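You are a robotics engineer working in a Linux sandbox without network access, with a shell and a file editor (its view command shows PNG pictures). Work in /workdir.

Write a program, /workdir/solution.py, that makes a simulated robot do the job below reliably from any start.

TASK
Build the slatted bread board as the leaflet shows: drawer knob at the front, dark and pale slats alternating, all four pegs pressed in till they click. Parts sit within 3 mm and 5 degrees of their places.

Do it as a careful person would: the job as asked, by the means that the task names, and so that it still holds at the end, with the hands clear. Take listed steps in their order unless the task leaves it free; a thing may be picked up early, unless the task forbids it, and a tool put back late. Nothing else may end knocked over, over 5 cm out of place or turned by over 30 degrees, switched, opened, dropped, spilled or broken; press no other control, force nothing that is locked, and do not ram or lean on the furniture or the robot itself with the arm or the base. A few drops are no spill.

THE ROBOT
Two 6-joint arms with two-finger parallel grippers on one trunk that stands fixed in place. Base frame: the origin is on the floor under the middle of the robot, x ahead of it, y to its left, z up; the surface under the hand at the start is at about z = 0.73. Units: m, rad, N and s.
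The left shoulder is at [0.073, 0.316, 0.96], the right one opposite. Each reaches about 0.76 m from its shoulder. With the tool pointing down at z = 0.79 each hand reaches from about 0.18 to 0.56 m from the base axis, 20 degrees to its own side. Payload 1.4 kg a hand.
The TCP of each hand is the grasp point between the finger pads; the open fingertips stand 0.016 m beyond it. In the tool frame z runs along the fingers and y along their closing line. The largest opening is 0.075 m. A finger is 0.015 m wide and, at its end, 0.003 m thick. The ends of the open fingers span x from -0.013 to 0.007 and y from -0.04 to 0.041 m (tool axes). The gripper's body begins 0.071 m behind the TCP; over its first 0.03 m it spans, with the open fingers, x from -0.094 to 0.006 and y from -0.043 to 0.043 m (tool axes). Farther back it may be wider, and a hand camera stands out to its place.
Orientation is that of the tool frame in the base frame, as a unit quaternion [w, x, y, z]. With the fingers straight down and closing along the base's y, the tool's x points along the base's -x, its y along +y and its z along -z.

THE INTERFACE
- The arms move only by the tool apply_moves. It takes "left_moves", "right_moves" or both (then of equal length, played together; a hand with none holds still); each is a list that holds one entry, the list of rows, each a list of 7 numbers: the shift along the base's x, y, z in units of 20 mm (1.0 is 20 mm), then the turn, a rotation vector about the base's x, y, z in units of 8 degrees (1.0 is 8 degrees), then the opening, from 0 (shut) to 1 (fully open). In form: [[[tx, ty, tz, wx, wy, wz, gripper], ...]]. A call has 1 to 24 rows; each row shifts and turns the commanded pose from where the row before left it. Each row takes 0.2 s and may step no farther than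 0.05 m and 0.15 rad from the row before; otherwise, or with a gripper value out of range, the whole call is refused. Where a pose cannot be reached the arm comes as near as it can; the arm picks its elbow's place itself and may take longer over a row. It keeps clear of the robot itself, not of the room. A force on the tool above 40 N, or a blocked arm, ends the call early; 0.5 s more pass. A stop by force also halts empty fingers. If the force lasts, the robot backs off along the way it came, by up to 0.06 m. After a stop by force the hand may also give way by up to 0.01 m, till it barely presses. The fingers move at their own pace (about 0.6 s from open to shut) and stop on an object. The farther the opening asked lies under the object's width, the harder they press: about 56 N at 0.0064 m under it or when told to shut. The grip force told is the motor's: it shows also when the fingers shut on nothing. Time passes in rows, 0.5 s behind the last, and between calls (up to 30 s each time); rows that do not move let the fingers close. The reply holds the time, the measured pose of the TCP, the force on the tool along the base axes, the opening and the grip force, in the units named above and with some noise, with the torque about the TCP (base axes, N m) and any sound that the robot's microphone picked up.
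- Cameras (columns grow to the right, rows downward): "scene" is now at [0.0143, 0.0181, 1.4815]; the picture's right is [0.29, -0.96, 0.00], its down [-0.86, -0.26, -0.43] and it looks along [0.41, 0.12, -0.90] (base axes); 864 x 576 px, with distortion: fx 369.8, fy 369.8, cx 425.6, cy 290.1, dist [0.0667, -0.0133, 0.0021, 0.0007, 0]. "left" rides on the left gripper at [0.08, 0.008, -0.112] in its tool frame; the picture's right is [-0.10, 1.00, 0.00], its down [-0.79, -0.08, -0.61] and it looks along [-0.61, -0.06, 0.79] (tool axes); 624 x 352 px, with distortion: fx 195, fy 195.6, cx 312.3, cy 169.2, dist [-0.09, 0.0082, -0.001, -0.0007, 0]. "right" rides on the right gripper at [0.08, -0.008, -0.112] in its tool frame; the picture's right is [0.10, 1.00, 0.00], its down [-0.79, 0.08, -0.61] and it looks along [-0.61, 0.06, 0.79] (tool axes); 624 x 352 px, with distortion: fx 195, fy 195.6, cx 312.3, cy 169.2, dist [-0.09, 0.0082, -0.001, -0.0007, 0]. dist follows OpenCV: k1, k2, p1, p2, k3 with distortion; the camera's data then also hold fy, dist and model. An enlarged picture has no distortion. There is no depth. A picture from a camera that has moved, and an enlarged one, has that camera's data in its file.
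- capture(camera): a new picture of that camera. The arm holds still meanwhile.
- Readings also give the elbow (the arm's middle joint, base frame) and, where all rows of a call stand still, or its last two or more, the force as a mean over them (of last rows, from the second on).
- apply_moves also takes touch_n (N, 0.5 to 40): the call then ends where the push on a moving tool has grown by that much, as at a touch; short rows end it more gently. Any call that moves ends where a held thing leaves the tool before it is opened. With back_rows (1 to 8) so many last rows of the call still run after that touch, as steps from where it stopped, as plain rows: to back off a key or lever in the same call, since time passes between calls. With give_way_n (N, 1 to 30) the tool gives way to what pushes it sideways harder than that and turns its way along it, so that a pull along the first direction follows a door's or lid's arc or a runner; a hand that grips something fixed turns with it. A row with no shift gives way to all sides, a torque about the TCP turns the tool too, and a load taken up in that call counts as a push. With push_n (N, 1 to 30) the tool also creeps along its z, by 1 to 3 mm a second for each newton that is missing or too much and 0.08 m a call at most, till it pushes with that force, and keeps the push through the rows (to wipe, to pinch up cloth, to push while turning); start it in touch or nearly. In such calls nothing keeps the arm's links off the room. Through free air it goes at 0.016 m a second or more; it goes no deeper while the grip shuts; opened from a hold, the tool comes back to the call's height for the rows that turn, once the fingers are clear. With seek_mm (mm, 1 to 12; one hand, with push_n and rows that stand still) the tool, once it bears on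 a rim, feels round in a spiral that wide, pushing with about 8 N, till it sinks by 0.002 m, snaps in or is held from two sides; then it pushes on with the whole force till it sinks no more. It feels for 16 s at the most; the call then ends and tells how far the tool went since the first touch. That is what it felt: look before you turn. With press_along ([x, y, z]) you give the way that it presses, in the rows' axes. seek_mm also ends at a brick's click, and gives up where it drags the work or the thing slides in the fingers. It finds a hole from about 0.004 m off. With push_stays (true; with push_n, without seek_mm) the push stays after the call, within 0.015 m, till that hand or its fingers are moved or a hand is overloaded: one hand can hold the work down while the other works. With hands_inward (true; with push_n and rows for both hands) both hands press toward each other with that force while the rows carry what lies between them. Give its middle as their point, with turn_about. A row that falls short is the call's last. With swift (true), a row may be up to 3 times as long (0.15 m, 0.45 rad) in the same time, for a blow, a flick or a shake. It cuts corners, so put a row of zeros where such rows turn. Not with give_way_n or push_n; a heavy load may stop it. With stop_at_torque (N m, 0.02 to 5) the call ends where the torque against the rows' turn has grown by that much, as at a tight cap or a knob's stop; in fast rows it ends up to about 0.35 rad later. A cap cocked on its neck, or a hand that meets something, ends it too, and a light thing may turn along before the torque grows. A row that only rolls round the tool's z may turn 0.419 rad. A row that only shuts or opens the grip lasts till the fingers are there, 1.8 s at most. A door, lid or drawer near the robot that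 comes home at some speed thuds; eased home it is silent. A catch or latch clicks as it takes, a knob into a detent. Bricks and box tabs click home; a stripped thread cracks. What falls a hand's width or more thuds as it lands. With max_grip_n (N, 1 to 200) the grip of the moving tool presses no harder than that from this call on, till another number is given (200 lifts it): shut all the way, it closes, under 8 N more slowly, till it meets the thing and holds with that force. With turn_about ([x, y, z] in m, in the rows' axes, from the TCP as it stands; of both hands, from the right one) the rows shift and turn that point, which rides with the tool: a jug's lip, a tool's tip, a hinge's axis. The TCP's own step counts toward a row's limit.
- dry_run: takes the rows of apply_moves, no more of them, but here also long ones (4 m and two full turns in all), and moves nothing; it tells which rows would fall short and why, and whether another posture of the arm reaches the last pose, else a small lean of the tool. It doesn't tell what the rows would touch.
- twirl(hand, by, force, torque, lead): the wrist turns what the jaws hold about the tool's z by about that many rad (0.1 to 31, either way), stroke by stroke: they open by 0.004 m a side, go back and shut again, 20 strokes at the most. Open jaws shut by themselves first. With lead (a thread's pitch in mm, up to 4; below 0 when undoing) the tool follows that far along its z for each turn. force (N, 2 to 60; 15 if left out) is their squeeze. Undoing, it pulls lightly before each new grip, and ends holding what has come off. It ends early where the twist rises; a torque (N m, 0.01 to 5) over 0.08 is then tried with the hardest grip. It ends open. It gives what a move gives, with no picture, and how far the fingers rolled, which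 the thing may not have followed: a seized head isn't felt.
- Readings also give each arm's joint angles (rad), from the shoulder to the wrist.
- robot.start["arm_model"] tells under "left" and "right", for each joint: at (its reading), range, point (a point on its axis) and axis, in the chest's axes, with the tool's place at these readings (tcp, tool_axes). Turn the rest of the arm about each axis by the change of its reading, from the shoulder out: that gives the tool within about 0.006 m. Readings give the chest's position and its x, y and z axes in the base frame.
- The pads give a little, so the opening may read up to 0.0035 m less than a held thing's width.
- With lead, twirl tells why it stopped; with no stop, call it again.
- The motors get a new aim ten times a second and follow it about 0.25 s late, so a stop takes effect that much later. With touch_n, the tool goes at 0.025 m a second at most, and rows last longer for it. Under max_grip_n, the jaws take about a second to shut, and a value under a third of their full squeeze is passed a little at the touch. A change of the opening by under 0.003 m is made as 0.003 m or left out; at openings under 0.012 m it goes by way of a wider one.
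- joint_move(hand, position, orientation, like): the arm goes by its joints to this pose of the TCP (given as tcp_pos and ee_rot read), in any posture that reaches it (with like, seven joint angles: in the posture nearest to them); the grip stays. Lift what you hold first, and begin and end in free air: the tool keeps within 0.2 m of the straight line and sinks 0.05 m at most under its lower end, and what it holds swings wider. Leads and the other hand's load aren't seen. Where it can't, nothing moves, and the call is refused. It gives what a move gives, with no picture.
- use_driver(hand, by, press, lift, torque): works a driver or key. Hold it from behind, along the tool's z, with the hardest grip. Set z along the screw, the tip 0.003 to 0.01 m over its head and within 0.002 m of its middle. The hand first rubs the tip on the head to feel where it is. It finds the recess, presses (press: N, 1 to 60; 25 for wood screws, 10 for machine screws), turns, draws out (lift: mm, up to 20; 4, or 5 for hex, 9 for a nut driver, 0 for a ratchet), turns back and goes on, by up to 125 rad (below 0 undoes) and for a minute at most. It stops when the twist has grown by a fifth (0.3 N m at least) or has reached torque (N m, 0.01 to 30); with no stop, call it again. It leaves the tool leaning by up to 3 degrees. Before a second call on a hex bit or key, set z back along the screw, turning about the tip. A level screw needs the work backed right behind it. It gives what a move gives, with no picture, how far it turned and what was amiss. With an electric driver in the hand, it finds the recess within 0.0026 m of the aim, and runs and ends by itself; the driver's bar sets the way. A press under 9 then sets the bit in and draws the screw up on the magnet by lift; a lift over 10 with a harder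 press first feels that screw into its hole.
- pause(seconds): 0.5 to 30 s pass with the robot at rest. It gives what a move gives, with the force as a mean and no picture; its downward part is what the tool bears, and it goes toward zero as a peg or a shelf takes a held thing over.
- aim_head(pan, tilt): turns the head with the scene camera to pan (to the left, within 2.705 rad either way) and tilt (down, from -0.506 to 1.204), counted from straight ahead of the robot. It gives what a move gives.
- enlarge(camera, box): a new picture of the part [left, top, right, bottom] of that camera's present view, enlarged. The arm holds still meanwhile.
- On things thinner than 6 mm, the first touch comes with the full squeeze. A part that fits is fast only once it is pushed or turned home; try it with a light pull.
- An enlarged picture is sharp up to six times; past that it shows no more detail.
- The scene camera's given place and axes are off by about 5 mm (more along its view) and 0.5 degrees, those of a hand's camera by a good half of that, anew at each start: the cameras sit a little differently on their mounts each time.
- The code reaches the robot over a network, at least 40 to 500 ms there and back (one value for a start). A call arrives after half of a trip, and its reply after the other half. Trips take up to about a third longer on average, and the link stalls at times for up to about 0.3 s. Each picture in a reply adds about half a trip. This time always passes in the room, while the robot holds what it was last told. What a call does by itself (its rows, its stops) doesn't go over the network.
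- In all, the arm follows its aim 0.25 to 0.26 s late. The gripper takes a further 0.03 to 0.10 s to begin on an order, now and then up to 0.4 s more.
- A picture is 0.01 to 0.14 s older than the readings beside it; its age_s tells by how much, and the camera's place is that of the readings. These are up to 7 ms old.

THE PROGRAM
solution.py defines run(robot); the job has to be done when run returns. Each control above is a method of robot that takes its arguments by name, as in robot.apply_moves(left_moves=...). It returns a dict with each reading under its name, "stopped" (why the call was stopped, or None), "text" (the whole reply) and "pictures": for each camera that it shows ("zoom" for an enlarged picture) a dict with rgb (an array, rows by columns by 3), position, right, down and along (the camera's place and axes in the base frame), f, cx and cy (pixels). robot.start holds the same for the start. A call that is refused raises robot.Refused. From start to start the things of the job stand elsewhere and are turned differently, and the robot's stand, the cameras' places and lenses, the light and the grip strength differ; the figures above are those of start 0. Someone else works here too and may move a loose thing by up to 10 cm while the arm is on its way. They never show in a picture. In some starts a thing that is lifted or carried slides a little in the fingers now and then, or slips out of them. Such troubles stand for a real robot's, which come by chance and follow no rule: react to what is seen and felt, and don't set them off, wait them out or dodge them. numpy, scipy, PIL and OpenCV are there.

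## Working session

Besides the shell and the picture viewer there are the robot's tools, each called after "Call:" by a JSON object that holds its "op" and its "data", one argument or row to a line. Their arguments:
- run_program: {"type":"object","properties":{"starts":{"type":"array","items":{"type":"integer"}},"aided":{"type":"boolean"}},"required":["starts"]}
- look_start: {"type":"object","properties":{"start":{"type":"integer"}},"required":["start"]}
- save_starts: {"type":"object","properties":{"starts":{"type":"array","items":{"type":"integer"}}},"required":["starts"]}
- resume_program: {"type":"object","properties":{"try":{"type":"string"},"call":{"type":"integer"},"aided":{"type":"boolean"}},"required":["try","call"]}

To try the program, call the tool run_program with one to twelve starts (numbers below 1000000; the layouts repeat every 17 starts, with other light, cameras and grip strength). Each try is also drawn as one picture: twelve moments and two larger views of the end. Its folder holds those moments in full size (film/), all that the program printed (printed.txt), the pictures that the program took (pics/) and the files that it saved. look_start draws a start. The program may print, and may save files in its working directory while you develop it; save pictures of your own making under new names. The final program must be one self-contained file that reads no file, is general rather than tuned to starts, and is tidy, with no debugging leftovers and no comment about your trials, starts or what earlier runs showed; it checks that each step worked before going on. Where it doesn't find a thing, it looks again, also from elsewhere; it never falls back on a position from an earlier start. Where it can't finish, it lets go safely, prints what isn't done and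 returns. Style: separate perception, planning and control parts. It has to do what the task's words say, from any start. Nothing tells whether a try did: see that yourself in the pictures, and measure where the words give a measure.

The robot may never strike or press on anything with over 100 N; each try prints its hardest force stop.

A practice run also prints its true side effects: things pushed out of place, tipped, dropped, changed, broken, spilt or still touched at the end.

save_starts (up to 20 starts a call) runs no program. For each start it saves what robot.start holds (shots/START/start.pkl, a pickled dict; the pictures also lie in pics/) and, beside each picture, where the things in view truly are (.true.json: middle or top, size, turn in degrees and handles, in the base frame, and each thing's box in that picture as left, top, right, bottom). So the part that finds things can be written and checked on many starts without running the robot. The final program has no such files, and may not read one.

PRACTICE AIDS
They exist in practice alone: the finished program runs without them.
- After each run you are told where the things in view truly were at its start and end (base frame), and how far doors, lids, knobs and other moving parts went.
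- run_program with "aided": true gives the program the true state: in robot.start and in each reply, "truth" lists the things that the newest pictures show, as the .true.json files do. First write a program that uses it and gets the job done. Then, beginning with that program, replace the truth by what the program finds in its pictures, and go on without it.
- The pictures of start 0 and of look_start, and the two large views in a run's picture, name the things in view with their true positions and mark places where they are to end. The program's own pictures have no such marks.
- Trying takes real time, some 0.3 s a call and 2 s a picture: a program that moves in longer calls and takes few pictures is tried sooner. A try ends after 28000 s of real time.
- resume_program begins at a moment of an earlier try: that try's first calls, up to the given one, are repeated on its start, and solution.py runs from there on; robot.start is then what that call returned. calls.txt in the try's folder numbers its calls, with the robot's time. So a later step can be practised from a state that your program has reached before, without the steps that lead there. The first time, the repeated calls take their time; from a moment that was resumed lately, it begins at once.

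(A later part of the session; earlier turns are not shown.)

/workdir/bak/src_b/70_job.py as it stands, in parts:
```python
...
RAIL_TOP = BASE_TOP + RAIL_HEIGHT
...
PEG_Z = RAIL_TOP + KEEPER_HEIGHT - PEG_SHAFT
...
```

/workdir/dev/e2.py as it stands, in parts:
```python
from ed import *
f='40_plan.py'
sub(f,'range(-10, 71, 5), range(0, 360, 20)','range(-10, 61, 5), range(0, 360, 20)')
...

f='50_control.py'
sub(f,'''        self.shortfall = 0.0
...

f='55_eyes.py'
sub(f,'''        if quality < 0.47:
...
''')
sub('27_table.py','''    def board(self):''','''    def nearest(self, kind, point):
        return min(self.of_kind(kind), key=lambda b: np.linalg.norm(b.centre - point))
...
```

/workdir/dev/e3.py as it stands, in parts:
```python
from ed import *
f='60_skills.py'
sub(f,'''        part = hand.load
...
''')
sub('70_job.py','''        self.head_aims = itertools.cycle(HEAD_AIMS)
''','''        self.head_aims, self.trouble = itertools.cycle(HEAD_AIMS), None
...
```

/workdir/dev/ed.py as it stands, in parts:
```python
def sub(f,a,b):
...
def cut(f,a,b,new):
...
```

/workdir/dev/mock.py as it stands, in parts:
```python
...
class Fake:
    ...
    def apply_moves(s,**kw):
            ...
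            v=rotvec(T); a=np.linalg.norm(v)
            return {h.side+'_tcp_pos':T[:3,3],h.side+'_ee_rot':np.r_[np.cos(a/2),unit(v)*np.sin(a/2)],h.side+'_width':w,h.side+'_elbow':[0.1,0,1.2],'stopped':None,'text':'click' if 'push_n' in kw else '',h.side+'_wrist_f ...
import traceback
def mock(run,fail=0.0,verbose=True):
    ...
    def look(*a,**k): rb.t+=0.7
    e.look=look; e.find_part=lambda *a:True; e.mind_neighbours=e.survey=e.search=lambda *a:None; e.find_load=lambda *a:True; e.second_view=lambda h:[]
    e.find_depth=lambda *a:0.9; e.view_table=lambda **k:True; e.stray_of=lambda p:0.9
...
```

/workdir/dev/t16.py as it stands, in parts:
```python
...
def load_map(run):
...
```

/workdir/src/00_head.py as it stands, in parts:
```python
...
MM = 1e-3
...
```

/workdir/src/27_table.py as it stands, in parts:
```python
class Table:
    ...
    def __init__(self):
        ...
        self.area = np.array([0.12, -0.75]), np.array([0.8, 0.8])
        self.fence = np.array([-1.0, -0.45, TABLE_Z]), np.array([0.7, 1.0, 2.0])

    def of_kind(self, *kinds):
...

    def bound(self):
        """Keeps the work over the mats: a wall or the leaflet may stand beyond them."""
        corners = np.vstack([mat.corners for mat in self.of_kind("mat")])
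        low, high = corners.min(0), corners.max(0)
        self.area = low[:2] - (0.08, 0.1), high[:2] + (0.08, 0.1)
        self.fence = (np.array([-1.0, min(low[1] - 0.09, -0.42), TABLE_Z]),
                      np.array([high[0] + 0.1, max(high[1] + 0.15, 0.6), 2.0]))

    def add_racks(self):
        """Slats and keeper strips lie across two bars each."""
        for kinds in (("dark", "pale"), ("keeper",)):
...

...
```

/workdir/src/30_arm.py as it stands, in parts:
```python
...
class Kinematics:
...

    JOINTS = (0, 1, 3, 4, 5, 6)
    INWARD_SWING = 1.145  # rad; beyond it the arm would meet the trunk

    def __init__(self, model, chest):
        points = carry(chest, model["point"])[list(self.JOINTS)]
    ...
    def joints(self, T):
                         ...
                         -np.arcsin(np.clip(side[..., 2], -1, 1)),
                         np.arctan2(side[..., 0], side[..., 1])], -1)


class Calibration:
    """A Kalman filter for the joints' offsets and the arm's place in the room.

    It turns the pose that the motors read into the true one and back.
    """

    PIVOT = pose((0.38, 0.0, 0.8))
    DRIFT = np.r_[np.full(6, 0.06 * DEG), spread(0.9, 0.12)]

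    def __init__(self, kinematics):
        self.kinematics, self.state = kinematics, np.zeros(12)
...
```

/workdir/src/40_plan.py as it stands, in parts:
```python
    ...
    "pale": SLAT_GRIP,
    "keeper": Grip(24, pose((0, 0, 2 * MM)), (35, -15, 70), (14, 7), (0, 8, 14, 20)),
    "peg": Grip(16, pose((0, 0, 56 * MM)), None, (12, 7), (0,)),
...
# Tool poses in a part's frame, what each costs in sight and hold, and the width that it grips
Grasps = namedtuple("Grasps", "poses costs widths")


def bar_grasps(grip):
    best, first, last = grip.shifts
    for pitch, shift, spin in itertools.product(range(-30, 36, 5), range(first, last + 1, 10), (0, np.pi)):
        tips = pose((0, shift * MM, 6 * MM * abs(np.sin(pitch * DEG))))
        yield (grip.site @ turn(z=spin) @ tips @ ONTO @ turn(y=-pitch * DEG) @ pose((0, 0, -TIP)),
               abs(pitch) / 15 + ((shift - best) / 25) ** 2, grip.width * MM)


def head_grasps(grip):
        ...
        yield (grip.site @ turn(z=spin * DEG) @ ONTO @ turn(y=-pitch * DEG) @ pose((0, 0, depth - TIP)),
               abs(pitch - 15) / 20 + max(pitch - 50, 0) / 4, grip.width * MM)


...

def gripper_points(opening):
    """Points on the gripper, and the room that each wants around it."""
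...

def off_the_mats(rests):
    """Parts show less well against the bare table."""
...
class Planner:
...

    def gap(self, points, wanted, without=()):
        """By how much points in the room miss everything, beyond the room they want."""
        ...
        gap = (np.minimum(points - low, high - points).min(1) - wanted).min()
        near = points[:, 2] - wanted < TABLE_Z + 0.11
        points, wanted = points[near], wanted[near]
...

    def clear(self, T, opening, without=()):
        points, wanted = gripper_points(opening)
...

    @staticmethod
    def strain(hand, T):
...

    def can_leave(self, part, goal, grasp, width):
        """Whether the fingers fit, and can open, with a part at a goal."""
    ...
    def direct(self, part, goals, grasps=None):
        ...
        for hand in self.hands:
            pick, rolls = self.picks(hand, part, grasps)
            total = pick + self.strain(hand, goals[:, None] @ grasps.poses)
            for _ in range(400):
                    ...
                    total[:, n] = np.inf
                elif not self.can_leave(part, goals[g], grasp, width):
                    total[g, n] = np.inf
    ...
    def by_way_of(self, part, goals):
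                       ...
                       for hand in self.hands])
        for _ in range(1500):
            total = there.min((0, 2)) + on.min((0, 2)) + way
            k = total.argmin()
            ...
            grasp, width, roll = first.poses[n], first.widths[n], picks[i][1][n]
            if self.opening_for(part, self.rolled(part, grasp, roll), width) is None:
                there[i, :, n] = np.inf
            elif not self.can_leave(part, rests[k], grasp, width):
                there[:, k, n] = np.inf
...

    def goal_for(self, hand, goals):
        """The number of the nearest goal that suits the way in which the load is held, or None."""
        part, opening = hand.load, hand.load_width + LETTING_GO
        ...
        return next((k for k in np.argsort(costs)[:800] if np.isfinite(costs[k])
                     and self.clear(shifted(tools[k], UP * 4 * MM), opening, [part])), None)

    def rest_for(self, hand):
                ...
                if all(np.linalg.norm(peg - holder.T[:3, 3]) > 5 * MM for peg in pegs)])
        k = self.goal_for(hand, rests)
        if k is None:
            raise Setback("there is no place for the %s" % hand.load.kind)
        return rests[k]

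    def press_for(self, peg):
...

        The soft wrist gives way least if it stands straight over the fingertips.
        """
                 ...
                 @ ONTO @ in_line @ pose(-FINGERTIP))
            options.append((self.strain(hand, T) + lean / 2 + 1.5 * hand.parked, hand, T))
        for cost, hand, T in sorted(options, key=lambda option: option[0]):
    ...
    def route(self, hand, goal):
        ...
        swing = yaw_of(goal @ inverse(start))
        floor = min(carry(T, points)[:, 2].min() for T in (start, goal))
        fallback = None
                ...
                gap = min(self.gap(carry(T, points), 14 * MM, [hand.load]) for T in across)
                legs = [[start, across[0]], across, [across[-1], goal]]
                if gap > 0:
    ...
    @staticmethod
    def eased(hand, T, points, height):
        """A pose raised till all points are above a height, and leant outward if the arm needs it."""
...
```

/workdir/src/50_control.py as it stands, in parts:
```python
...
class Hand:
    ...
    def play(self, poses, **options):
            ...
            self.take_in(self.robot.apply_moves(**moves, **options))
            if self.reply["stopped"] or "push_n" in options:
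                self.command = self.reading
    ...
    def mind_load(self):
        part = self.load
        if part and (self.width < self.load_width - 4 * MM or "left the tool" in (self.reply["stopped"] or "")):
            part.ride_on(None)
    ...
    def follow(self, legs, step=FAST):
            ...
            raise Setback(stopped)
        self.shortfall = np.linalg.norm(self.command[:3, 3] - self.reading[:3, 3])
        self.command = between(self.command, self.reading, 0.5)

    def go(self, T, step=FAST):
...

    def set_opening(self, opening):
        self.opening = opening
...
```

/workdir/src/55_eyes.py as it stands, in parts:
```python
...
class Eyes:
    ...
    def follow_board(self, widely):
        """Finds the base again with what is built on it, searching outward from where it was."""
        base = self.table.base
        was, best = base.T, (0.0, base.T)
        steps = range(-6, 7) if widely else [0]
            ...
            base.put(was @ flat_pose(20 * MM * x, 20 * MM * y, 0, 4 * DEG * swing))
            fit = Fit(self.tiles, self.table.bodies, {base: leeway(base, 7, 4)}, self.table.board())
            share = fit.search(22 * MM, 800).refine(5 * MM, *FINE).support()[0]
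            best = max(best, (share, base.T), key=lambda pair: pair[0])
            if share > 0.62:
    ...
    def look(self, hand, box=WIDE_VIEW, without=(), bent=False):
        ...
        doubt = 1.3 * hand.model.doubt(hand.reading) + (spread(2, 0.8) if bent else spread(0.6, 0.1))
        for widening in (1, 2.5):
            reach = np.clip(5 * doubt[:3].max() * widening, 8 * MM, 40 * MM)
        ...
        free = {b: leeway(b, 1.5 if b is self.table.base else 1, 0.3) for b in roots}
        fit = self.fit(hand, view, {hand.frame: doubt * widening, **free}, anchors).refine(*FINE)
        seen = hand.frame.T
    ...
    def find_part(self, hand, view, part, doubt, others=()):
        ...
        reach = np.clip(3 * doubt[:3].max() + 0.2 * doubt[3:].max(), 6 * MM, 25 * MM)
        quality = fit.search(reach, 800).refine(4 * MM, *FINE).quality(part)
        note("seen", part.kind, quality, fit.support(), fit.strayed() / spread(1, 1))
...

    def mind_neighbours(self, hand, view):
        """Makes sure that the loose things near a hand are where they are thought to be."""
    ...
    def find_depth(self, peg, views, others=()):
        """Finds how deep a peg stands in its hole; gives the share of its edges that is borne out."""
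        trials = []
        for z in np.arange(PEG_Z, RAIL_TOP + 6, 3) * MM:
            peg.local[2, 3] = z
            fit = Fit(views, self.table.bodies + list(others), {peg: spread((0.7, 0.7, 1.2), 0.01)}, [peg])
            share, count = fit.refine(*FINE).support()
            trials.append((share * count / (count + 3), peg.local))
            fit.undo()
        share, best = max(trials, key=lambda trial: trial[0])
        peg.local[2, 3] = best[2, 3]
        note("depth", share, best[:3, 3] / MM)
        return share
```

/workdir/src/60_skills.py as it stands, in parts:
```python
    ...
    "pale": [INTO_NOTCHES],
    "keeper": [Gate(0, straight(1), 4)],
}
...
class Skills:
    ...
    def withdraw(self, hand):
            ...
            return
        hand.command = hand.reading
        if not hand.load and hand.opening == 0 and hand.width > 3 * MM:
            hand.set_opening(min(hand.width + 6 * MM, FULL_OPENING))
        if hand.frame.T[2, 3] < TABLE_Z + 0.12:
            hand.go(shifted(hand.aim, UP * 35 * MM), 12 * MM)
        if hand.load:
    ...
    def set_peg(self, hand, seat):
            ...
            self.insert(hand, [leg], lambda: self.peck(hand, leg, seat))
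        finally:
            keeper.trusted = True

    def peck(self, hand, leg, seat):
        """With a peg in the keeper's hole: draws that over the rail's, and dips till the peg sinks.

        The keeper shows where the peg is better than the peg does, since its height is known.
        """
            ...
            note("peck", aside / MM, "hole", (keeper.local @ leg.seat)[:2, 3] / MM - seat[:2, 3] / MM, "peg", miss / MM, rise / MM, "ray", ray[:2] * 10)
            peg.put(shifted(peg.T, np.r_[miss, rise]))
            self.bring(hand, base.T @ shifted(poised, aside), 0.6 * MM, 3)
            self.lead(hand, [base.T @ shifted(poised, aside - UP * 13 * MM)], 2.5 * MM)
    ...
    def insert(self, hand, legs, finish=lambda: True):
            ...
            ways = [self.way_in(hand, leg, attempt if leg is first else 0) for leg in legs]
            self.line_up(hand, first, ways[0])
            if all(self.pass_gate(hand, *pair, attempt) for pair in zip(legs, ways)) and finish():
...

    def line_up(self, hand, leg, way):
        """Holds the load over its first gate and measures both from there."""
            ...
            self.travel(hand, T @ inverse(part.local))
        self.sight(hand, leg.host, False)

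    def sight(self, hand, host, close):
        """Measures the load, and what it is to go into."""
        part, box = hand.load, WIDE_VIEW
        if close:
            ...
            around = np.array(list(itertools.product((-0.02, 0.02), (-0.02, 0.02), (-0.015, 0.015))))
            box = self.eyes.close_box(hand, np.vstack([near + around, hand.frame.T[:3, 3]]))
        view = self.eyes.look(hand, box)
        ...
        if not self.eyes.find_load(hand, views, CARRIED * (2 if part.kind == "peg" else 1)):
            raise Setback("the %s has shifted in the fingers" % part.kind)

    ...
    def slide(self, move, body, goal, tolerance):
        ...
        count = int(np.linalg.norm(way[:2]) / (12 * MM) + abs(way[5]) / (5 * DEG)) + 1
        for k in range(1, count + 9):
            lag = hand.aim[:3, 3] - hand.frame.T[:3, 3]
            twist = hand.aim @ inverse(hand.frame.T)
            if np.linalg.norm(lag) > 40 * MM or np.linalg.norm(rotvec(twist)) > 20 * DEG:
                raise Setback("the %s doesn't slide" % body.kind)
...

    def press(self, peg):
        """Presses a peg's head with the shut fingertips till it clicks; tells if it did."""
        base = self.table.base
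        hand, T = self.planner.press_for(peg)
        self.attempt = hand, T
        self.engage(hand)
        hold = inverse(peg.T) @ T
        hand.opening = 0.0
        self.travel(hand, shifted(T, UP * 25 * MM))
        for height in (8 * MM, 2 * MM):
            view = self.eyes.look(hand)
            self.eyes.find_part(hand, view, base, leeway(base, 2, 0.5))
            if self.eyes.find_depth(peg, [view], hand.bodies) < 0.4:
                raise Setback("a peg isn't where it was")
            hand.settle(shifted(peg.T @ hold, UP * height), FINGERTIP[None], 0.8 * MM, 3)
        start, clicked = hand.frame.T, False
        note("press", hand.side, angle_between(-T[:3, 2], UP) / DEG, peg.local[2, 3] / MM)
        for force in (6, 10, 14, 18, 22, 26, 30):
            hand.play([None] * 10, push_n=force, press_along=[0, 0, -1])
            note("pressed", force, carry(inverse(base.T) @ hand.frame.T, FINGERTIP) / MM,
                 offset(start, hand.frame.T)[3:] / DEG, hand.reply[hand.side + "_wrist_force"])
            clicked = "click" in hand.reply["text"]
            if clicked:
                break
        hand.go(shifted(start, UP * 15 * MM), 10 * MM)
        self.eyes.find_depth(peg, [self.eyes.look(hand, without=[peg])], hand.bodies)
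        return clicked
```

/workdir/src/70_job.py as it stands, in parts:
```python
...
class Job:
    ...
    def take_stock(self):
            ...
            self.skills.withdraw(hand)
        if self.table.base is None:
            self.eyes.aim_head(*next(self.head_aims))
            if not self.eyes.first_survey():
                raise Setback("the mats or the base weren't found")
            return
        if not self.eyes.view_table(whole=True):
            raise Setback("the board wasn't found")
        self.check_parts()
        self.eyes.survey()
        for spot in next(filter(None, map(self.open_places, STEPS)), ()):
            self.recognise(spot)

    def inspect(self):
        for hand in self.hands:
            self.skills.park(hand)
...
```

View /workdir/tmp/a.png

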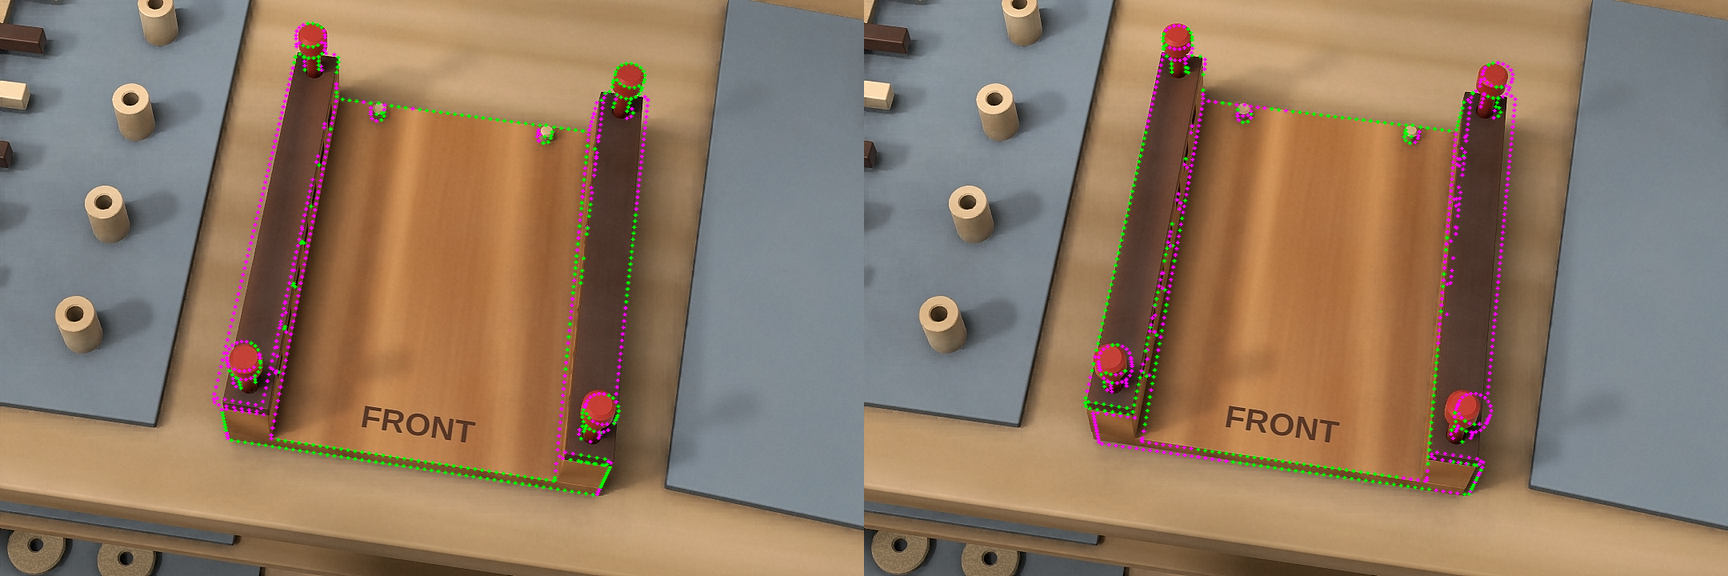

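```bash
cd /workdir && cp -r src bak/src_011b && cd dev && cat > _e.py <<'E'
from ed import *
# ---- table
sub('27_table.py','''        self.fence = np.array([-1.0, -0.45, TABLE_Z]), np.array([0.7, 1.0, 2.0])
''','''        self.fence = -0.45, 1.0, 0.7  # to the right, to the left and ahead
''')
cut('27_table.py','    def bound(self):','    def add_racks','''    def bound(self):
        """Keeps the work over the mats and the kit: a wall or the leaflet may stand beyond them."""
        mats = np.vstack([mat.corners for mat in self.of_kind("mat")])[:, :2]
        things = np.vstack([body.corners for body in self.bodies])[:, :2]
        self.area = mats.min(0) - (0.08, 0.1), mats.max(0) + (0.08, 0.1)
        low = np.minimum(mats.min(0) - 0.09, things.min(0) - 0.04)
        high = np.maximum(mats.max(0) + (0.1, 0.15), things.max(0) + 0.04)
        self.fence = min(low[1], -0.42), max(high[1], 0.6), high[0]

''')
# ---- arm
sub('30_arm.py','''    INWARD_SWING = 1.145  # rad; beyond it the arm would meet the trunk
''','''    INWARD_SWING = 1.145  # rad; beyond it the arm would meet the trunk
    STIFFNESS = np.array([300.0, 450, 300, 12, 12, 10])  # N m/rad
''')
sub('30_arm.py','''                         np.arctan2(side[..., 0], side[..., 1])], -1)
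''','''                         np.arctan2(side[..., 0], side[..., 1])], -1)

    def levers(self, T, point):
        """How far a point of the tool sinks for a radian of each joint."""
        q = self.joints(T)
        heights = [carry(self.forward(q + 1e-4 * e), point)[2] for e in np.eye(6)]
        return (carry(self.forward(q), point)[2] - np.array(heights)) / 1e-4

    def pushing(self, T, point, force):
        """The pose to aim for, if a point of the tool is held up at pose T and is to push straight down."""
        q = self.joints(T)
        return self.forward(q + force * self.levers(T, point) / self.STIFFNESS) @ inverse(self.forward(q)) @ T
''')
# ---- plan
f='40_plan.py'
sub(f,'''Grip(24, pose((0, 0, 2 * MM)), (35''','''Grip(24, pose((0, 0, 3 * MM)), (35''')
sub(f,'''               abs(pitch) / 15 + ((shift - best) / 25) ** 2, grip.width * MM)''',
'''               abs(pitch) / 15 + (max(abs(pitch) - 15, 0) / 12) ** 2 + ((shift - best) / 25) ** 2,
               grip.width * MM)''')
sub(f,'''               abs(pitch - 15) / 20 + max(pitch - 50, 0) / 4, grip.width * MM)''',
'''               abs(pitch - 15) / 20 + max(pitch - 25, 0) / 10 + max(pitch - 50, 0) / 4, grip.width * MM)''')
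cut(f,'def gripper_points','def off_the_mats','''def gripper_points(opening, wedging=False):
    """Points on the gripper, and the room that each wants around it.

    Wedging fingers need room for their tips alone: farther up they may nudge a loose thing aside.
    """
    finger = FINGER_SKIN + (0, opening / 2, 0)
    points = np.vstack([finger, finger * (1, -1, 1), BODY_SKIN])
    up = TIP - points[:, 2]
    wanted = np.clip(0.9 * MM + 0.06 * up, 0, 7 * MM)
    return points, np.where(wedging & (up < 35 * MM), 0.5 * MM - 0.25 * up, wanted)


def off_the_trunk(points):
    """How far points are from the robot's own column and shoulders."""
    x, y, z = points.T
    return np.minimum(np.hypot(x, y) - 0.16, np.max([x - 0.115, np.abs(y) - 0.44, z - 0.97], 0)).min()


''')
cut(f,'    def gap(self','        near = points','''    def margin(self, points):
        """How far points in the room are within the fence and off the robot's trunk."""
        (right, left, ahead), low, high = self.table.fence, points.min(0), points.max(0)
        return min(low[1] - right, left - high[1], ahead - high[0], off_the_trunk(points))

    def gap(self, points, wanted, without=()):
        """By how much points in the room miss the table and all on it, beyond the room they want."""
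        wanted = np.broadcast_to(wanted, len(points))
        gap = (points[:, 2] - TABLE_Z - wanted).min()
''')
cut(f,'    def clear(self','    @staticmethod','''    def clear(self, T, opening, without=(), wedging=False):
        points, wanted = gripper_points(opening, wedging)
        points = carry(T, points)
        return self.margin(points) > 7 * MM and self.gap(points, wanted, without) > 0

''')
sub(f,'''    def can_leave(self''','''    def tightness(self, part, grasp, roll, width):
        """What it costs to get the fingers round a part where it lies."""
        T = self.rolled(part, grasp, roll)
        if self.opening_for(part, T, width) is not None:
            return 0.0
        return WEDGING_COST if self.clear(T, width + LETTING_GO, wedging=True) else np.inf

    def can_leave(self''')
cut(f,'''            pick, rolls = self.picks(hand, part, grasps)
''','''                elif not self.can_leave(part, goals[g]''','''            (pick, rolls), tried = self.picks(hand, part, grasps), set()
            if part.kind == "keeper":
                pick = pick + COCKING_COST * (np.abs(rolls) > 10)
            total = pick + self.strain(hand, goals[:, None] @ grasps.poses)
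            for _ in range(800):
                g, n = np.unravel_index(total.argmin(), total.shape)
                grasp, width = grasps.poses[n], grasps.widths[n]
                if total[g, n] >= (best.cost if best else np.inf):
                    break
                if n not in tried:
                    tried.add(n)
                    total[:, n] += self.tightness(part, grasp, rolls[n], width)
''')
sub(f,'''        for _ in range(1500):
            total = there''','''        tried = set()
        for _ in range(1500):
            total = there''')
sub(f,'''            if self.opening_for(part, self.rolled(part, grasp, roll), width) is None:
                there[i, :, n] = np.inf
''','''            if (i, n) not in tried:
                tried.add((i, n))
                there[i, :, n] += self.tightness(part, grasp, roll, width)
''')
sub(f,'''    def goal_for(self, hand, goals):
        """The number of the nearest goal that suits the way in which the load is held, or None."""''',
'''    def goal_for(self, hand, goals, drop=4 * MM):
        """The number of the nearest goal that suits the way in which the load is held, or None.

        The fingers have to fit with the load no higher over the goal than it may drop.
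        """''')
sub(f,'''shifted(tools[k], UP * 4 * MM)''','''shifted(tools[k], UP * drop)''')
sub(f,'''        k = self.goal_for(hand, rests)
        if k is None:
            raise Setback("there is no place for the %s" % hand.load.kind)
        return rests[k]
''','''        for drop in (4 * MM, 12 * MM):
            k = self.goal_for(hand, rests, drop)
            if k is not None:
                return rests[k]
        raise Setback("there is no place for the %s" % hand.load.kind)
''')
sub(f,'''        The soft wrist gives way least if it stands straight over the fingertips.''','''        The soft wrist gives way least if its joints stand straight over the fingertips.''')
sub(f,'''            options.append((self.strain(hand, T) + lean / 2 + 1.5 * hand.parked, hand, T))''',
'''            lever = np.abs(kinematics.levers(T, FINGERTIP)[3:]).sum()
            options.append((self.strain(hand, T) + lever / (8 * MM) + 1.5 * hand.parked, hand, T))''')
cut(f,'''        floor = min(carry(T, points)''','''                legs = [[start''','''        ends = [carry(T, points) for T in (start, goal)]
        margin, fallback = min(14 * MM, *map(self.margin, ends)), None
        for height in min(end[:, 2].min() for end in ends) + np.arange(0, 0.16, 0.015):
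            for winding in sorted(swing + np.array([0, 2, -2]) * np.pi, key=abs)[:2]:
                across = [self.eased(hand, T, points, height, margin)
                          for T in self.sweep(hand, start, goal, winding)]
                if hand.model.room(np.array(across)).min() < -0.02:
                    continue
                gap = min(min(self.gap(passing, 14 * MM, [hand.load]), self.margin(passing) - margin + 3 * MM)
                          for passing in (carry(T, points) for T in across))
''')
cut(f,'''    def eased(hand''',None,'''    def eased(hand, T, points, height, margin):
        """A pose raised over a height, kept off the trunk, and leant outward if the arm needs it."""
        sideways = unit(np.cross(T[:3, 3] - hand.model.kinematics.foot, UP))
        for lean in np.arange(0, 31, 2) * DEG:
            leant = pose(T[:3, 3], turn(*sideways * lean) @ T)
            leant[2, 3] += max(height - carry(leant, points)[:, 2].min(), 0)
            leant[0, 3] += 1.2 * max(margin - off_the_trunk(carry(leant, points)), 0)
            if hand.model.room(leant) > 0.01:
                break
        return leant


''')
sub(f,'''Grasps = namedtuple("Grasps", "poses costs widths")
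''','''Grasps = namedtuple("Grasps", "poses costs widths")
# rest is where the part is to be put down for a new grasp, or None
Move = namedtuple("Move", "cost hand part grasp width roll rest")
# A flat strip that is taken with a roll stays cocked between the pads
REGRASP_COST, COCKING_COST, WEDGING_COST = 5.0, 10.0, 12.0
''')
# ---- control
f='50_control.py'
cut(f,'''            if self.reply["stopped"] or "push_n"''','''        part = self.load
''','''            stopped = self.reply["stopped"] or ("out of reach" in self.reply["text"] and "a pose was out of reach")
            if stopped or "push_n" in options:
                self.command = self.reading
            self.mind_load()
            if stopped:
                return stopped
        return None

    def heard_click(self):
        return any(sound in str(self.reply.get("heard")) for sound in ("click", "snap"))

    def mind_load(self):
''')
sub(f,'''        self.shortfall = np.linalg.norm(self.command[:3, 3] - self.reading[:3, 3])
        self.command = between(self.command, self.reading, 0.5)
''','''        self.shortfall, twist = np.linalg.norm(offset(self.command, self.reading).reshape(2, 3), axis=1)
        share = 1 / max(2, self.shortfall / (6 * MM), twist / (3 * DEG))
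        self.command = between(self.command, self.reading, share)
''')
sub(f,'''    def set_opening(self''','''    def relax(self):
        """Stops pulling or pushing on whatever holds the hand back."""
        self.play(paced([self.aim, self.model.true(self.reading)], GENTLE, ease=False))

    def set_opening(self''')
# ---- eyes
f='55_eyes.py'
sub(f,'''            fit = Fit(self.tiles, self.table.bodies, {base: leeway(base, 7, 4)}, self.table.board())
            share = fit.search(22 * MM, 800).refine(5 * MM, *FINE).support()[0]
''','''            Fit(self.tiles, bodies, {base: leeway(base, 7, 4)}, board).search(22 * MM, 800).refine(5 * MM)
            fit = Fit(self.tiles, bodies, {base: leeway(base, 7, 4), **loose}, board)
            share, found = fit.refine(5 * MM, *FINE).support()[0], base.T
            fit.undo()
''')
sub(f,'''max(best, (share, base.T), key''','''max(best, (share, found), key''')
sub(f,'''        base = self.table.base
        was, best''','''        base, board, bodies = self.table.base, self.table.board(), self.table.bodies
        loose = {b: leeway(b, 2, 0.6) for b in board if b.kind in ("drawer", "keeper")}
        was, best''')
cut(f,'''        for widening in (1, 2.5):''','''        roots = ''','''        trials = []
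        for wider in (doubt, 2.5 * doubt):
            reach = np.clip(5 * wider[:3].max(), 8 * MM, 40 * MM)
            fit = self.fit(hand, view, {hand.frame: wider}, anchors)
            share, count = fit.search(reach, 1200 if reach < 20 * MM else 3000).refine(
                *[8 * MM] * int(reach > 20 * MM), 4 * MM, *FINE).support()
            trials.append((share * (count > 15), wider, hand.frame.local))
            if trials[-1][0] <= 0.55:
                note("look?", share, count, fit.strayed() / spread(1, 1))
            fit.undo()
            if count <= 15 and hand.calibrated:
                return view
            if trials[-1][0] > 0.55:
                break
        share, doubt, found = max(trials, key=lambda trial: trial[0])
        if share < 0.45:
            raise Setback("the %s camera doesn't show what it should" % hand.side)
        hand.frame.local = found
''')
sub(f,'''{hand.frame: doubt * widening, **free}''','''{hand.frame: doubt, **free}''')
cut(f,'''        quality = fit.search(reach, 800)''','''    def mind_neighbours''','''        quality, nearby = fit.refine(4 * MM, *FINE).quality(part), part.local
        fit.undo()
        farther = fit.search(reach, 800).refine(4 * MM, *FINE).quality(part)
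        if farther > quality + 0.05:
            quality = farther
        else:
            part.local = nearby
        note("seen", part.kind, quality, farther, fit.strayed() / spread(1, 1))
        if quality < 0.38:
            fit.undo()
        return quality >= 0.38

''')
# ---- skills
f='60_skills.py'
sub(f,'''    "keeper": [Gate(0, straight(1), 4)],''','''    "keeper": [Gate(0, [(0, 0, 5, 0, 0, 0), (0, 0, 0, 0, 0, 0)], 7)],''')
sub(f,'''PECKS = ''','''PRESSES = (12, 17, 20, 20, 22, 22, 24, 24, 26, 26, 26, 26)  # N
PECKS = ''')
sub(f,'''        hand.command = hand.reading
''','''        hand.relax()
''')
sub(f,'''            hand.go(shifted(hand.aim, UP * 35 * MM), 12 * MM)''','''            hand.play(paced([hand.aim, shifted(hand.aim, UP * 35 * MM)], 12 * MM))''')
sub(f,'''        finally:
            keeper.trusted = True
''','''        finally:
            keeper.trusted = True
        far_hole = carry(keeper.local, -over_hole[:3, 3] * (1, 1, 0))
        along = (seat[:3, 3] - far_hole) * np.sign(over_hole[1, 3])
        keeper.local = flat_pose(*seat[:2, 3], RAIL_TOP * MM, np.arctan2(-along[0], along[1])) @ pose(
            -over_hole[:3, 3] * (1, 1, 0))
''')
sub(f,'''            peg.put(shifted(peg.T, np.r_[miss, rise]))
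''','''            if np.linalg.norm(miss) > 7 * MM:
                break
            peg.put(shifted(peg.T, np.r_[miss, rise]))
''')
sub(f,'''            self.line_up(hand, first, ways[0])''','''            self.line_up(hand, first, ways[0], attempt > 0)''')
sub(f,'''    def line_up(self, hand, leg, way):''','''    def line_up(self, hand, leg, way, again):''')
sub(f,'''        self.sight(hand, leg.host, False)
''','''        self.sight(hand, leg.host, False, 6 * MM * (again and part.kind != "peg"))
''')
sub(f,'''    def sight(self, hand, host, close):
        """Measures the load, and what it is to go into."""
        part, box = hand.load, WIDE_VIEW''','''    def sight(self, hand, host, close, slid=0.0):
        """Measures the load, which may have slid along itself, and what it is to go into."""
        part, base, eyes, box = hand.load, self.table.base, self.eyes, WIDE_VIEW''')
cut(f,'''            box = self.eyes.close_box''','''            raise Setback("the %s has shifted''','''            box = eyes.close_box(hand, np.vstack([near + around, hand.frame.T[:3, 3]]))
        view, doubt = eyes.look(hand, box), leeway(base, 0.7, 0.15) if close else leeway(base, 2, 0.5)
        found = base not in host.chain() or eyes.find_part(hand, view, base, doubt)
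        from_above = eyes.second_view(hand)
        if not (found or from_above):
            raise Setback("the base isn't where it was")
        if host is not base and not any(eyes.find_part(hand, view, host, leeway(host, *doubt))
                                        for doubt in ((2, 0.5), (6, 2.5))):
            raise Setback("the %s isn't where it was" % host.kind)
        doubt = CARRIED * (2 if part.kind == "peg" else 1) + (slid, 0, 0, 0, 0, 0)
        if not eyes.find_load(hand, [view] + from_above, doubt):
''')
sub(f,'''> 40 * MM or np.linalg.norm(rotvec(twist)) > 20 * DEG''','''> 90 * MM or np.linalg.norm(rotvec(twist)) > 25 * DEG''')
sub(f,'''range(1, count + 9)''','''range(1, count + 13)''')
cut(f,'''    def press(self, peg):''',None,'''    def press(self, peg):
        """Presses a peg's head with the shut fingertips till it clicks; tells if it did.

        A peg that leans jams, so the fingertips are watched and steered to stay over its hole.
        """
        base, eyes = self.table.base, self.eyes
        peg.local[2, 3] = PEG_SET * MM
        hand, T = self.planner.press_for(peg)
        self.attempt, hold = (hand, T), inverse(peg.T) @ T
        self.engage(hand)
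        hand.opening = 0.0
        self.travel(hand, shifted(T, UP * 25 * MM))
        for height in (11 * MM, 6 * MM):
            eyes.find_part(hand, eyes.look(hand, without=[peg]), base, leeway(base, 2, 0.5))
            hand.settle(shifted(peg.T @ hold, UP * height), FINGERTIP[None], 0.8 * MM, 3)
        T, aside, depth = peg.T @ hold, np.zeros(2), PEG_SET * MM
        head = carry(T, FINGERTIP)
        note("press", hand.side, hand.model.kinematics.levers(T, FINGERTIP) / MM)
        hand.play([None] * 12, push_n=4, press_along=[0, 0, -1])
        for force in PRESSES:
            felt = carry(hand.frame.T, FINGERTIP) - head
            eyes.look(hand, without=[peg], bent=True)
            seen = carry(hand.frame.T, FINGERTIP) - head
            note("pressing", force, "felt", felt / MM, "seen", seen / MM, "aside", aside / MM, hand.reply[hand.side + "_wrist_force"])
            if np.linalg.norm(seen[:2]) > 8 * MM:
                break
            aside, depth = np.clip(aside - 1.5 * seen[:2], -12 * MM, 12 * MM), PEG_SET * MM + seen[2]
            hand.trace([hand.model.kinematics.pushing(shifted(T, (*aside, felt[2])), FINGERTIP, force)], 4 * MM)
            if hand.heard_click():
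                depth = PEG_Z * MM
                break
        hand.relax()
        hand.go(shifted(hand.aim, UP * 25 * MM), 10 * MM)
        peg.local[2, 3] = depth
        if depth < (PEG_Z + 1) * MM:
            return True
        hand.mishaps.append(T)
        return False


''')
f='70_job.py'
sub(f,'''            raise Setback("the mats or the base weren't found")
            return
''','''            raise Setback("the mats or the base weren't found")
            return
''') if 0 else None
cut(f,'''        if self.table.base is None:''','''    def inspect''','''        if self.table.base is None:
            self.eyes.aim_head(*next(self.head_aims))
            if not self.eyes.first_survey():
                raise Setback("the mats or the base weren't found")
        else:
            if not self.eyes.view_table(whole=True):
                raise Setback("the board wasn't found")
            self.check_parts()
            self.eyes.survey()
            for spot in next(filter(None, map(self.open_places, STEPS)), ()):
                self.recognise(spot)
        self.table.bound()

''')
E
python3 _e.py && sed -i 's/            if "click" in reply\["text"\] or.*/            if reply.get("heard"): note("SOUND", reply["heard"])\n            if "out of reach" in reply["text"]: note("REACH")/' tail.py && sed -n 20,28p tail.py && cat t16.py && grep -n "fence" ../src/*.py *.py | cut -c1-120
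```

```text
            if time.time() - _T0 > LIMIT: raise RuntimeError('dev time limit')
            reply = getattr(self.robot, name)(**kw)
            _LOG.append((name, kw, reply)); _CLOCK[0] = reply.get("time_s", _CLOCK[0])
            if reply.get("stopped"): note("STOP", reply["stopped"][:90])
            if reply.get("heard"): note("SOUND", reply["heard"])
            if "out of reach" in reply["text"]: note("REACH")
            return reply
        return call

from lib import *
class R: pass
def load_map(run):
    L=pickle.load(open(f'/workdir/runs/{run}/log.pkl','rb')); r=R()
    if run.startswith('005'): r.start=L[0][1]; tiles=[x['pictures']['zoom'] for t,x in L if t=='tile']
    else: r.start=L[0]; tiles=[x['pictures']['zoom'] for n,k,x in L[1] if n=='enlarge' and k['camera']=='scene'][1:5]
    job=Job(r); tb=job.table
    cam,views,B,f=survey_tiles(tiles,False)
    tb.bodies=B; tb.base=tb.of_kind('base')[0]; tb.bound(); tb.add_racks()
    return job
def desc(m):
    G=m.grasp; return f'{m.hand.side} cost {m.cost:.1f} roll {m.roll} tilt {angle_between(-(m.part.T@G)[:3,2],UP)/DEG:.0f} pitch {angle_between(-G[:3,2],UP)/DEG:.0f}'
if __name__=='__main__':
  for s in sys.argv[1:]:
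    job=load_map(s); P=job.planner; tb=job.table
    print(s,tb.base.centre,[round(b.T[2,2]) for b in tb.of_kind('peg')])
    for n,step in enumerate(STEPS):
        if n==1:
            mats=tb.of_kind('mat'); front=min(m.corners[:,0].min() for m in mats); mid=np.mean([m.T[:2,3] for m in mats],0)
            goal=flat_pose(max(0.39,front+0.085),mid[1],TABLE_Z,-np.pi/2)
            tb.base.put(goal)
        for spot in step:
            if n<6:
                b=tb.loose(spot.kind)
                if b: b[0].parent=tb.base; b[0].local=spot.seats[0].copy()
                continue
            for _ in range(3):
                t=time.time(); goals=tb.base.T@spot.seats
                m=P.move_for(sorted(tb.loose(spot.kind),key=lambda b:b.centre[0]),goals)
                if m is None: print('  ',spot.name,'NONE'); break
                print('  ',spot.name,desc(m),'' if m.rest is None else f'REST {m.rest[:3,3]} {yaw_of(m.rest)/DEG:.0f}',f'{time.time()-t:.1f}s',end=' ')
                if m.rest is None:
                    m.part.parent=tb.base; m.part.local=pose((0,0,-0.012))@spot.seats[0]
                    h,T=P.press_for(m.part); print('press',h.side,round(angle_between(-T[:3,2],UP)/DEG)); break
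                m.part.put(m.rest); print()
../src/27_table.py:9:        self.fence = -0.45, 1.0, 0.7  # to the right, to the left and ahead
../src/27_table.py:33:        self.fence = min(low[1], -0.42), max(high[1], 0.6), high[0]
../src/40_plan.py:113:        """How far points in the room are within the fence and off the robot's trunk."""
../src/40_plan.py:114:        (right, left, ahead), low, high = self.table.fence, points.min(0), points.max(0)
_e.py:3:sub('27_table.py','''        self.fence = np.array([-1.0, -0.45, TABLE_Z]), np.array([0.7, 1.0, 2.0])
_e.py:4:''','''        self.fence = -0.45, 1.0, 0.7  # to the right, to the left and ahead
_e.py:13:        self.fence = min(low[1], -0.42), max(high[1], 0.6), high[0]
_e.py:63:        """How far points in the room are within the fence and off the robot's trunk."""
_e.py:64:        (right, left, ahead), low, high = self.table.fence, points.min(0), points.max(0)
t59.py:15:say('fence',s.table.fence,'start',hand.frame.T[:3,3],'goal',goal[:3,3],goal[:3,2],hand.model.room(goal),'base'
```

```bash
cd /workdir/dev && sed -i "s/'text':'click' if 'push_n' in kw else ''/'text':'','heard':'snap'/" mock.py && sed -i "s/e.second_view=lambda h:\[\]/e.second_view=lambda h:[]; job.table.bound()/" mock.py && (timeout 560 python3 mock.py 0 011_start17 011_start19 011_start22 011_start27 011_start29 011_start33 > ../tmp/m1.txt 2>&1 & timeout 560 python3 mock.py 0 011_start18 011_start21 011_start23 011_start25 011_start30 011_start31 > ../tmp/m2.txt 2>&1; wait); cat ../tmp/m1.txt ../tmp/m2.txt | cut -c1-200
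```

```text
011_start17 True sim 710 calls 302 cpu 20
011_start19 True sim 731 calls 301 cpu 21
011_start22 True sim 714 calls 297 cpu 21
011_start27 True sim 748 calls 309 cpu 25
011_start29 True sim 708 calls 289 cpu 21
011_start33 True sim 800 calls 330 cpu 24
011_start18 True sim 690 calls 286 cpu 17
011_start21 True sim 661 calls 282 cpu 16
  120 SETBACK no way was found to fit the back rail
  120 SETBACK no way was found to fit the back rail
  120 SETBACK no way was found to fit the back rail
  120 SETBACK no way was found to fit the back rail
  120 SETBACK no way was found to fit the back rail
  120 SETBACK no way was found to fit the back rail
  120 SETBACK no way was found to fit the back rail
011_start23 False sim 120 calls 70 cpu 23
Stopped, because no way was found to fit the back rail. Not done: back rail, drawer, dark slat 7, dark slat 5, dark slat 3, dark slat 1, pale slat 6, pale slat 4, pale slat 2, right keeper, left keepe
011_start25 True sim 660 calls 274 cpu 16
011_start30 True sim 720 calls 305 cpu 27
011_start31 True sim 726 calls 295 cpu 18
```

```bash
cd /workdir/dev && cat > t64.py <<'E'
from t16 import *
job=load_map(sys.argv[1]); P=job.planner; tb=job.table
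for b in tb.of_kind('rail','back','drawer','base'): print(b.kind,b.centre*1e3,round(yaw_of(b.T)/DEG),b.T[2,:3])
print(tb.fence)
part=tb.of_kind('back')[0]; G=GRASPS['back']
for h in job.hands:
    pick,rolls=P.picks(h,part,G); ok=np.isfinite(pick); print(h.side,ok.sum(),[ (round(pick[n],1),P.tightness(part,G.poses[n],rolls[n],G.widths[n])) for n in np.argsort(pick)[:12]])
E
python3 t64.py 011_start23; python3 mock.py 0 011_start23 | head -5; python3 - <<'E'
import pickle
S,L=pickle.load(open('/workdir/runs/011_start23/log.pkl','rb'))
for r in [S]+[x[2] for x in L[:12]]:
    for t in r.get('truth',[]):
        if 'back' in t['name']: print(t); raise SystemExit
E
```

```text
base [491.8   10.39 742.03] -92 [-0. -0.  1.]
drawer [ 396.82 -353.36  747.01] -94 [0. 0. 1.]
rail [ 406.49 -222.46  747.03] -94 [-0.  0.  1.]
rail [327.72 -48.9  747.02] -178 [0. 0. 1.]
back [600.71 371.55 755.01] 0 [ 0. -0.  1.]
(np.float64(-0.47526506442033956), np.float64(0.7937155431285585), np.float64(0.719651082611195))
left 222 [(np.float64(3.5), 0.0), (np.float64(3.7), 0.0), (np.float64(3.8), 0.0), (np.float64(3.8), 0.0), (np.float64(4.0), 0.0), (np.float64(4.0), 0.0), (np.float64(4.0), 0.0), (np.float64(4.1), 0.0), (np.float64(4.1), 0.0), (np.float64(4.2), 0.0), (np.float64(4.3), 0.0), (np.float64(4.3), 0.0)]
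right 0 [(np.float64(inf), 0.0), (np.float64(inf), 0.0), (np.float64(inf), 0.0), (np.float64(inf), 0.0), (np.float64(inf), 0.0), (np.float64(inf), 0.0), (np.float64(inf), 0.0), (np.float64(inf), 0.0), (np.float64(inf), 0.0), (np.float64(inf), 0.0), (np.float64(inf), 0.0), (np.float64(inf), 0.0)]
  8 MOVE right rail right 0.3 0 False w 24.0 p 0.0
  34 MOVE left rail right 4.3 0 False w 24.0 p 25.0
  62 DRAG left 1.1 [-386.9  -113.63   -0.1     0.     -0.01    2.13]
  120 SETBACK no way was found to fit the back rail
  120 SETBACK no way was found to fit the back rail
{'name': 'back rail', 'centre': [0.598, 0.37, 0.755], 'size': [0.151, 0.016, 0.034], 'yaw': -90.0, 'tilt': 0, 'foot_top_z': [0.738, 0.772]}
```

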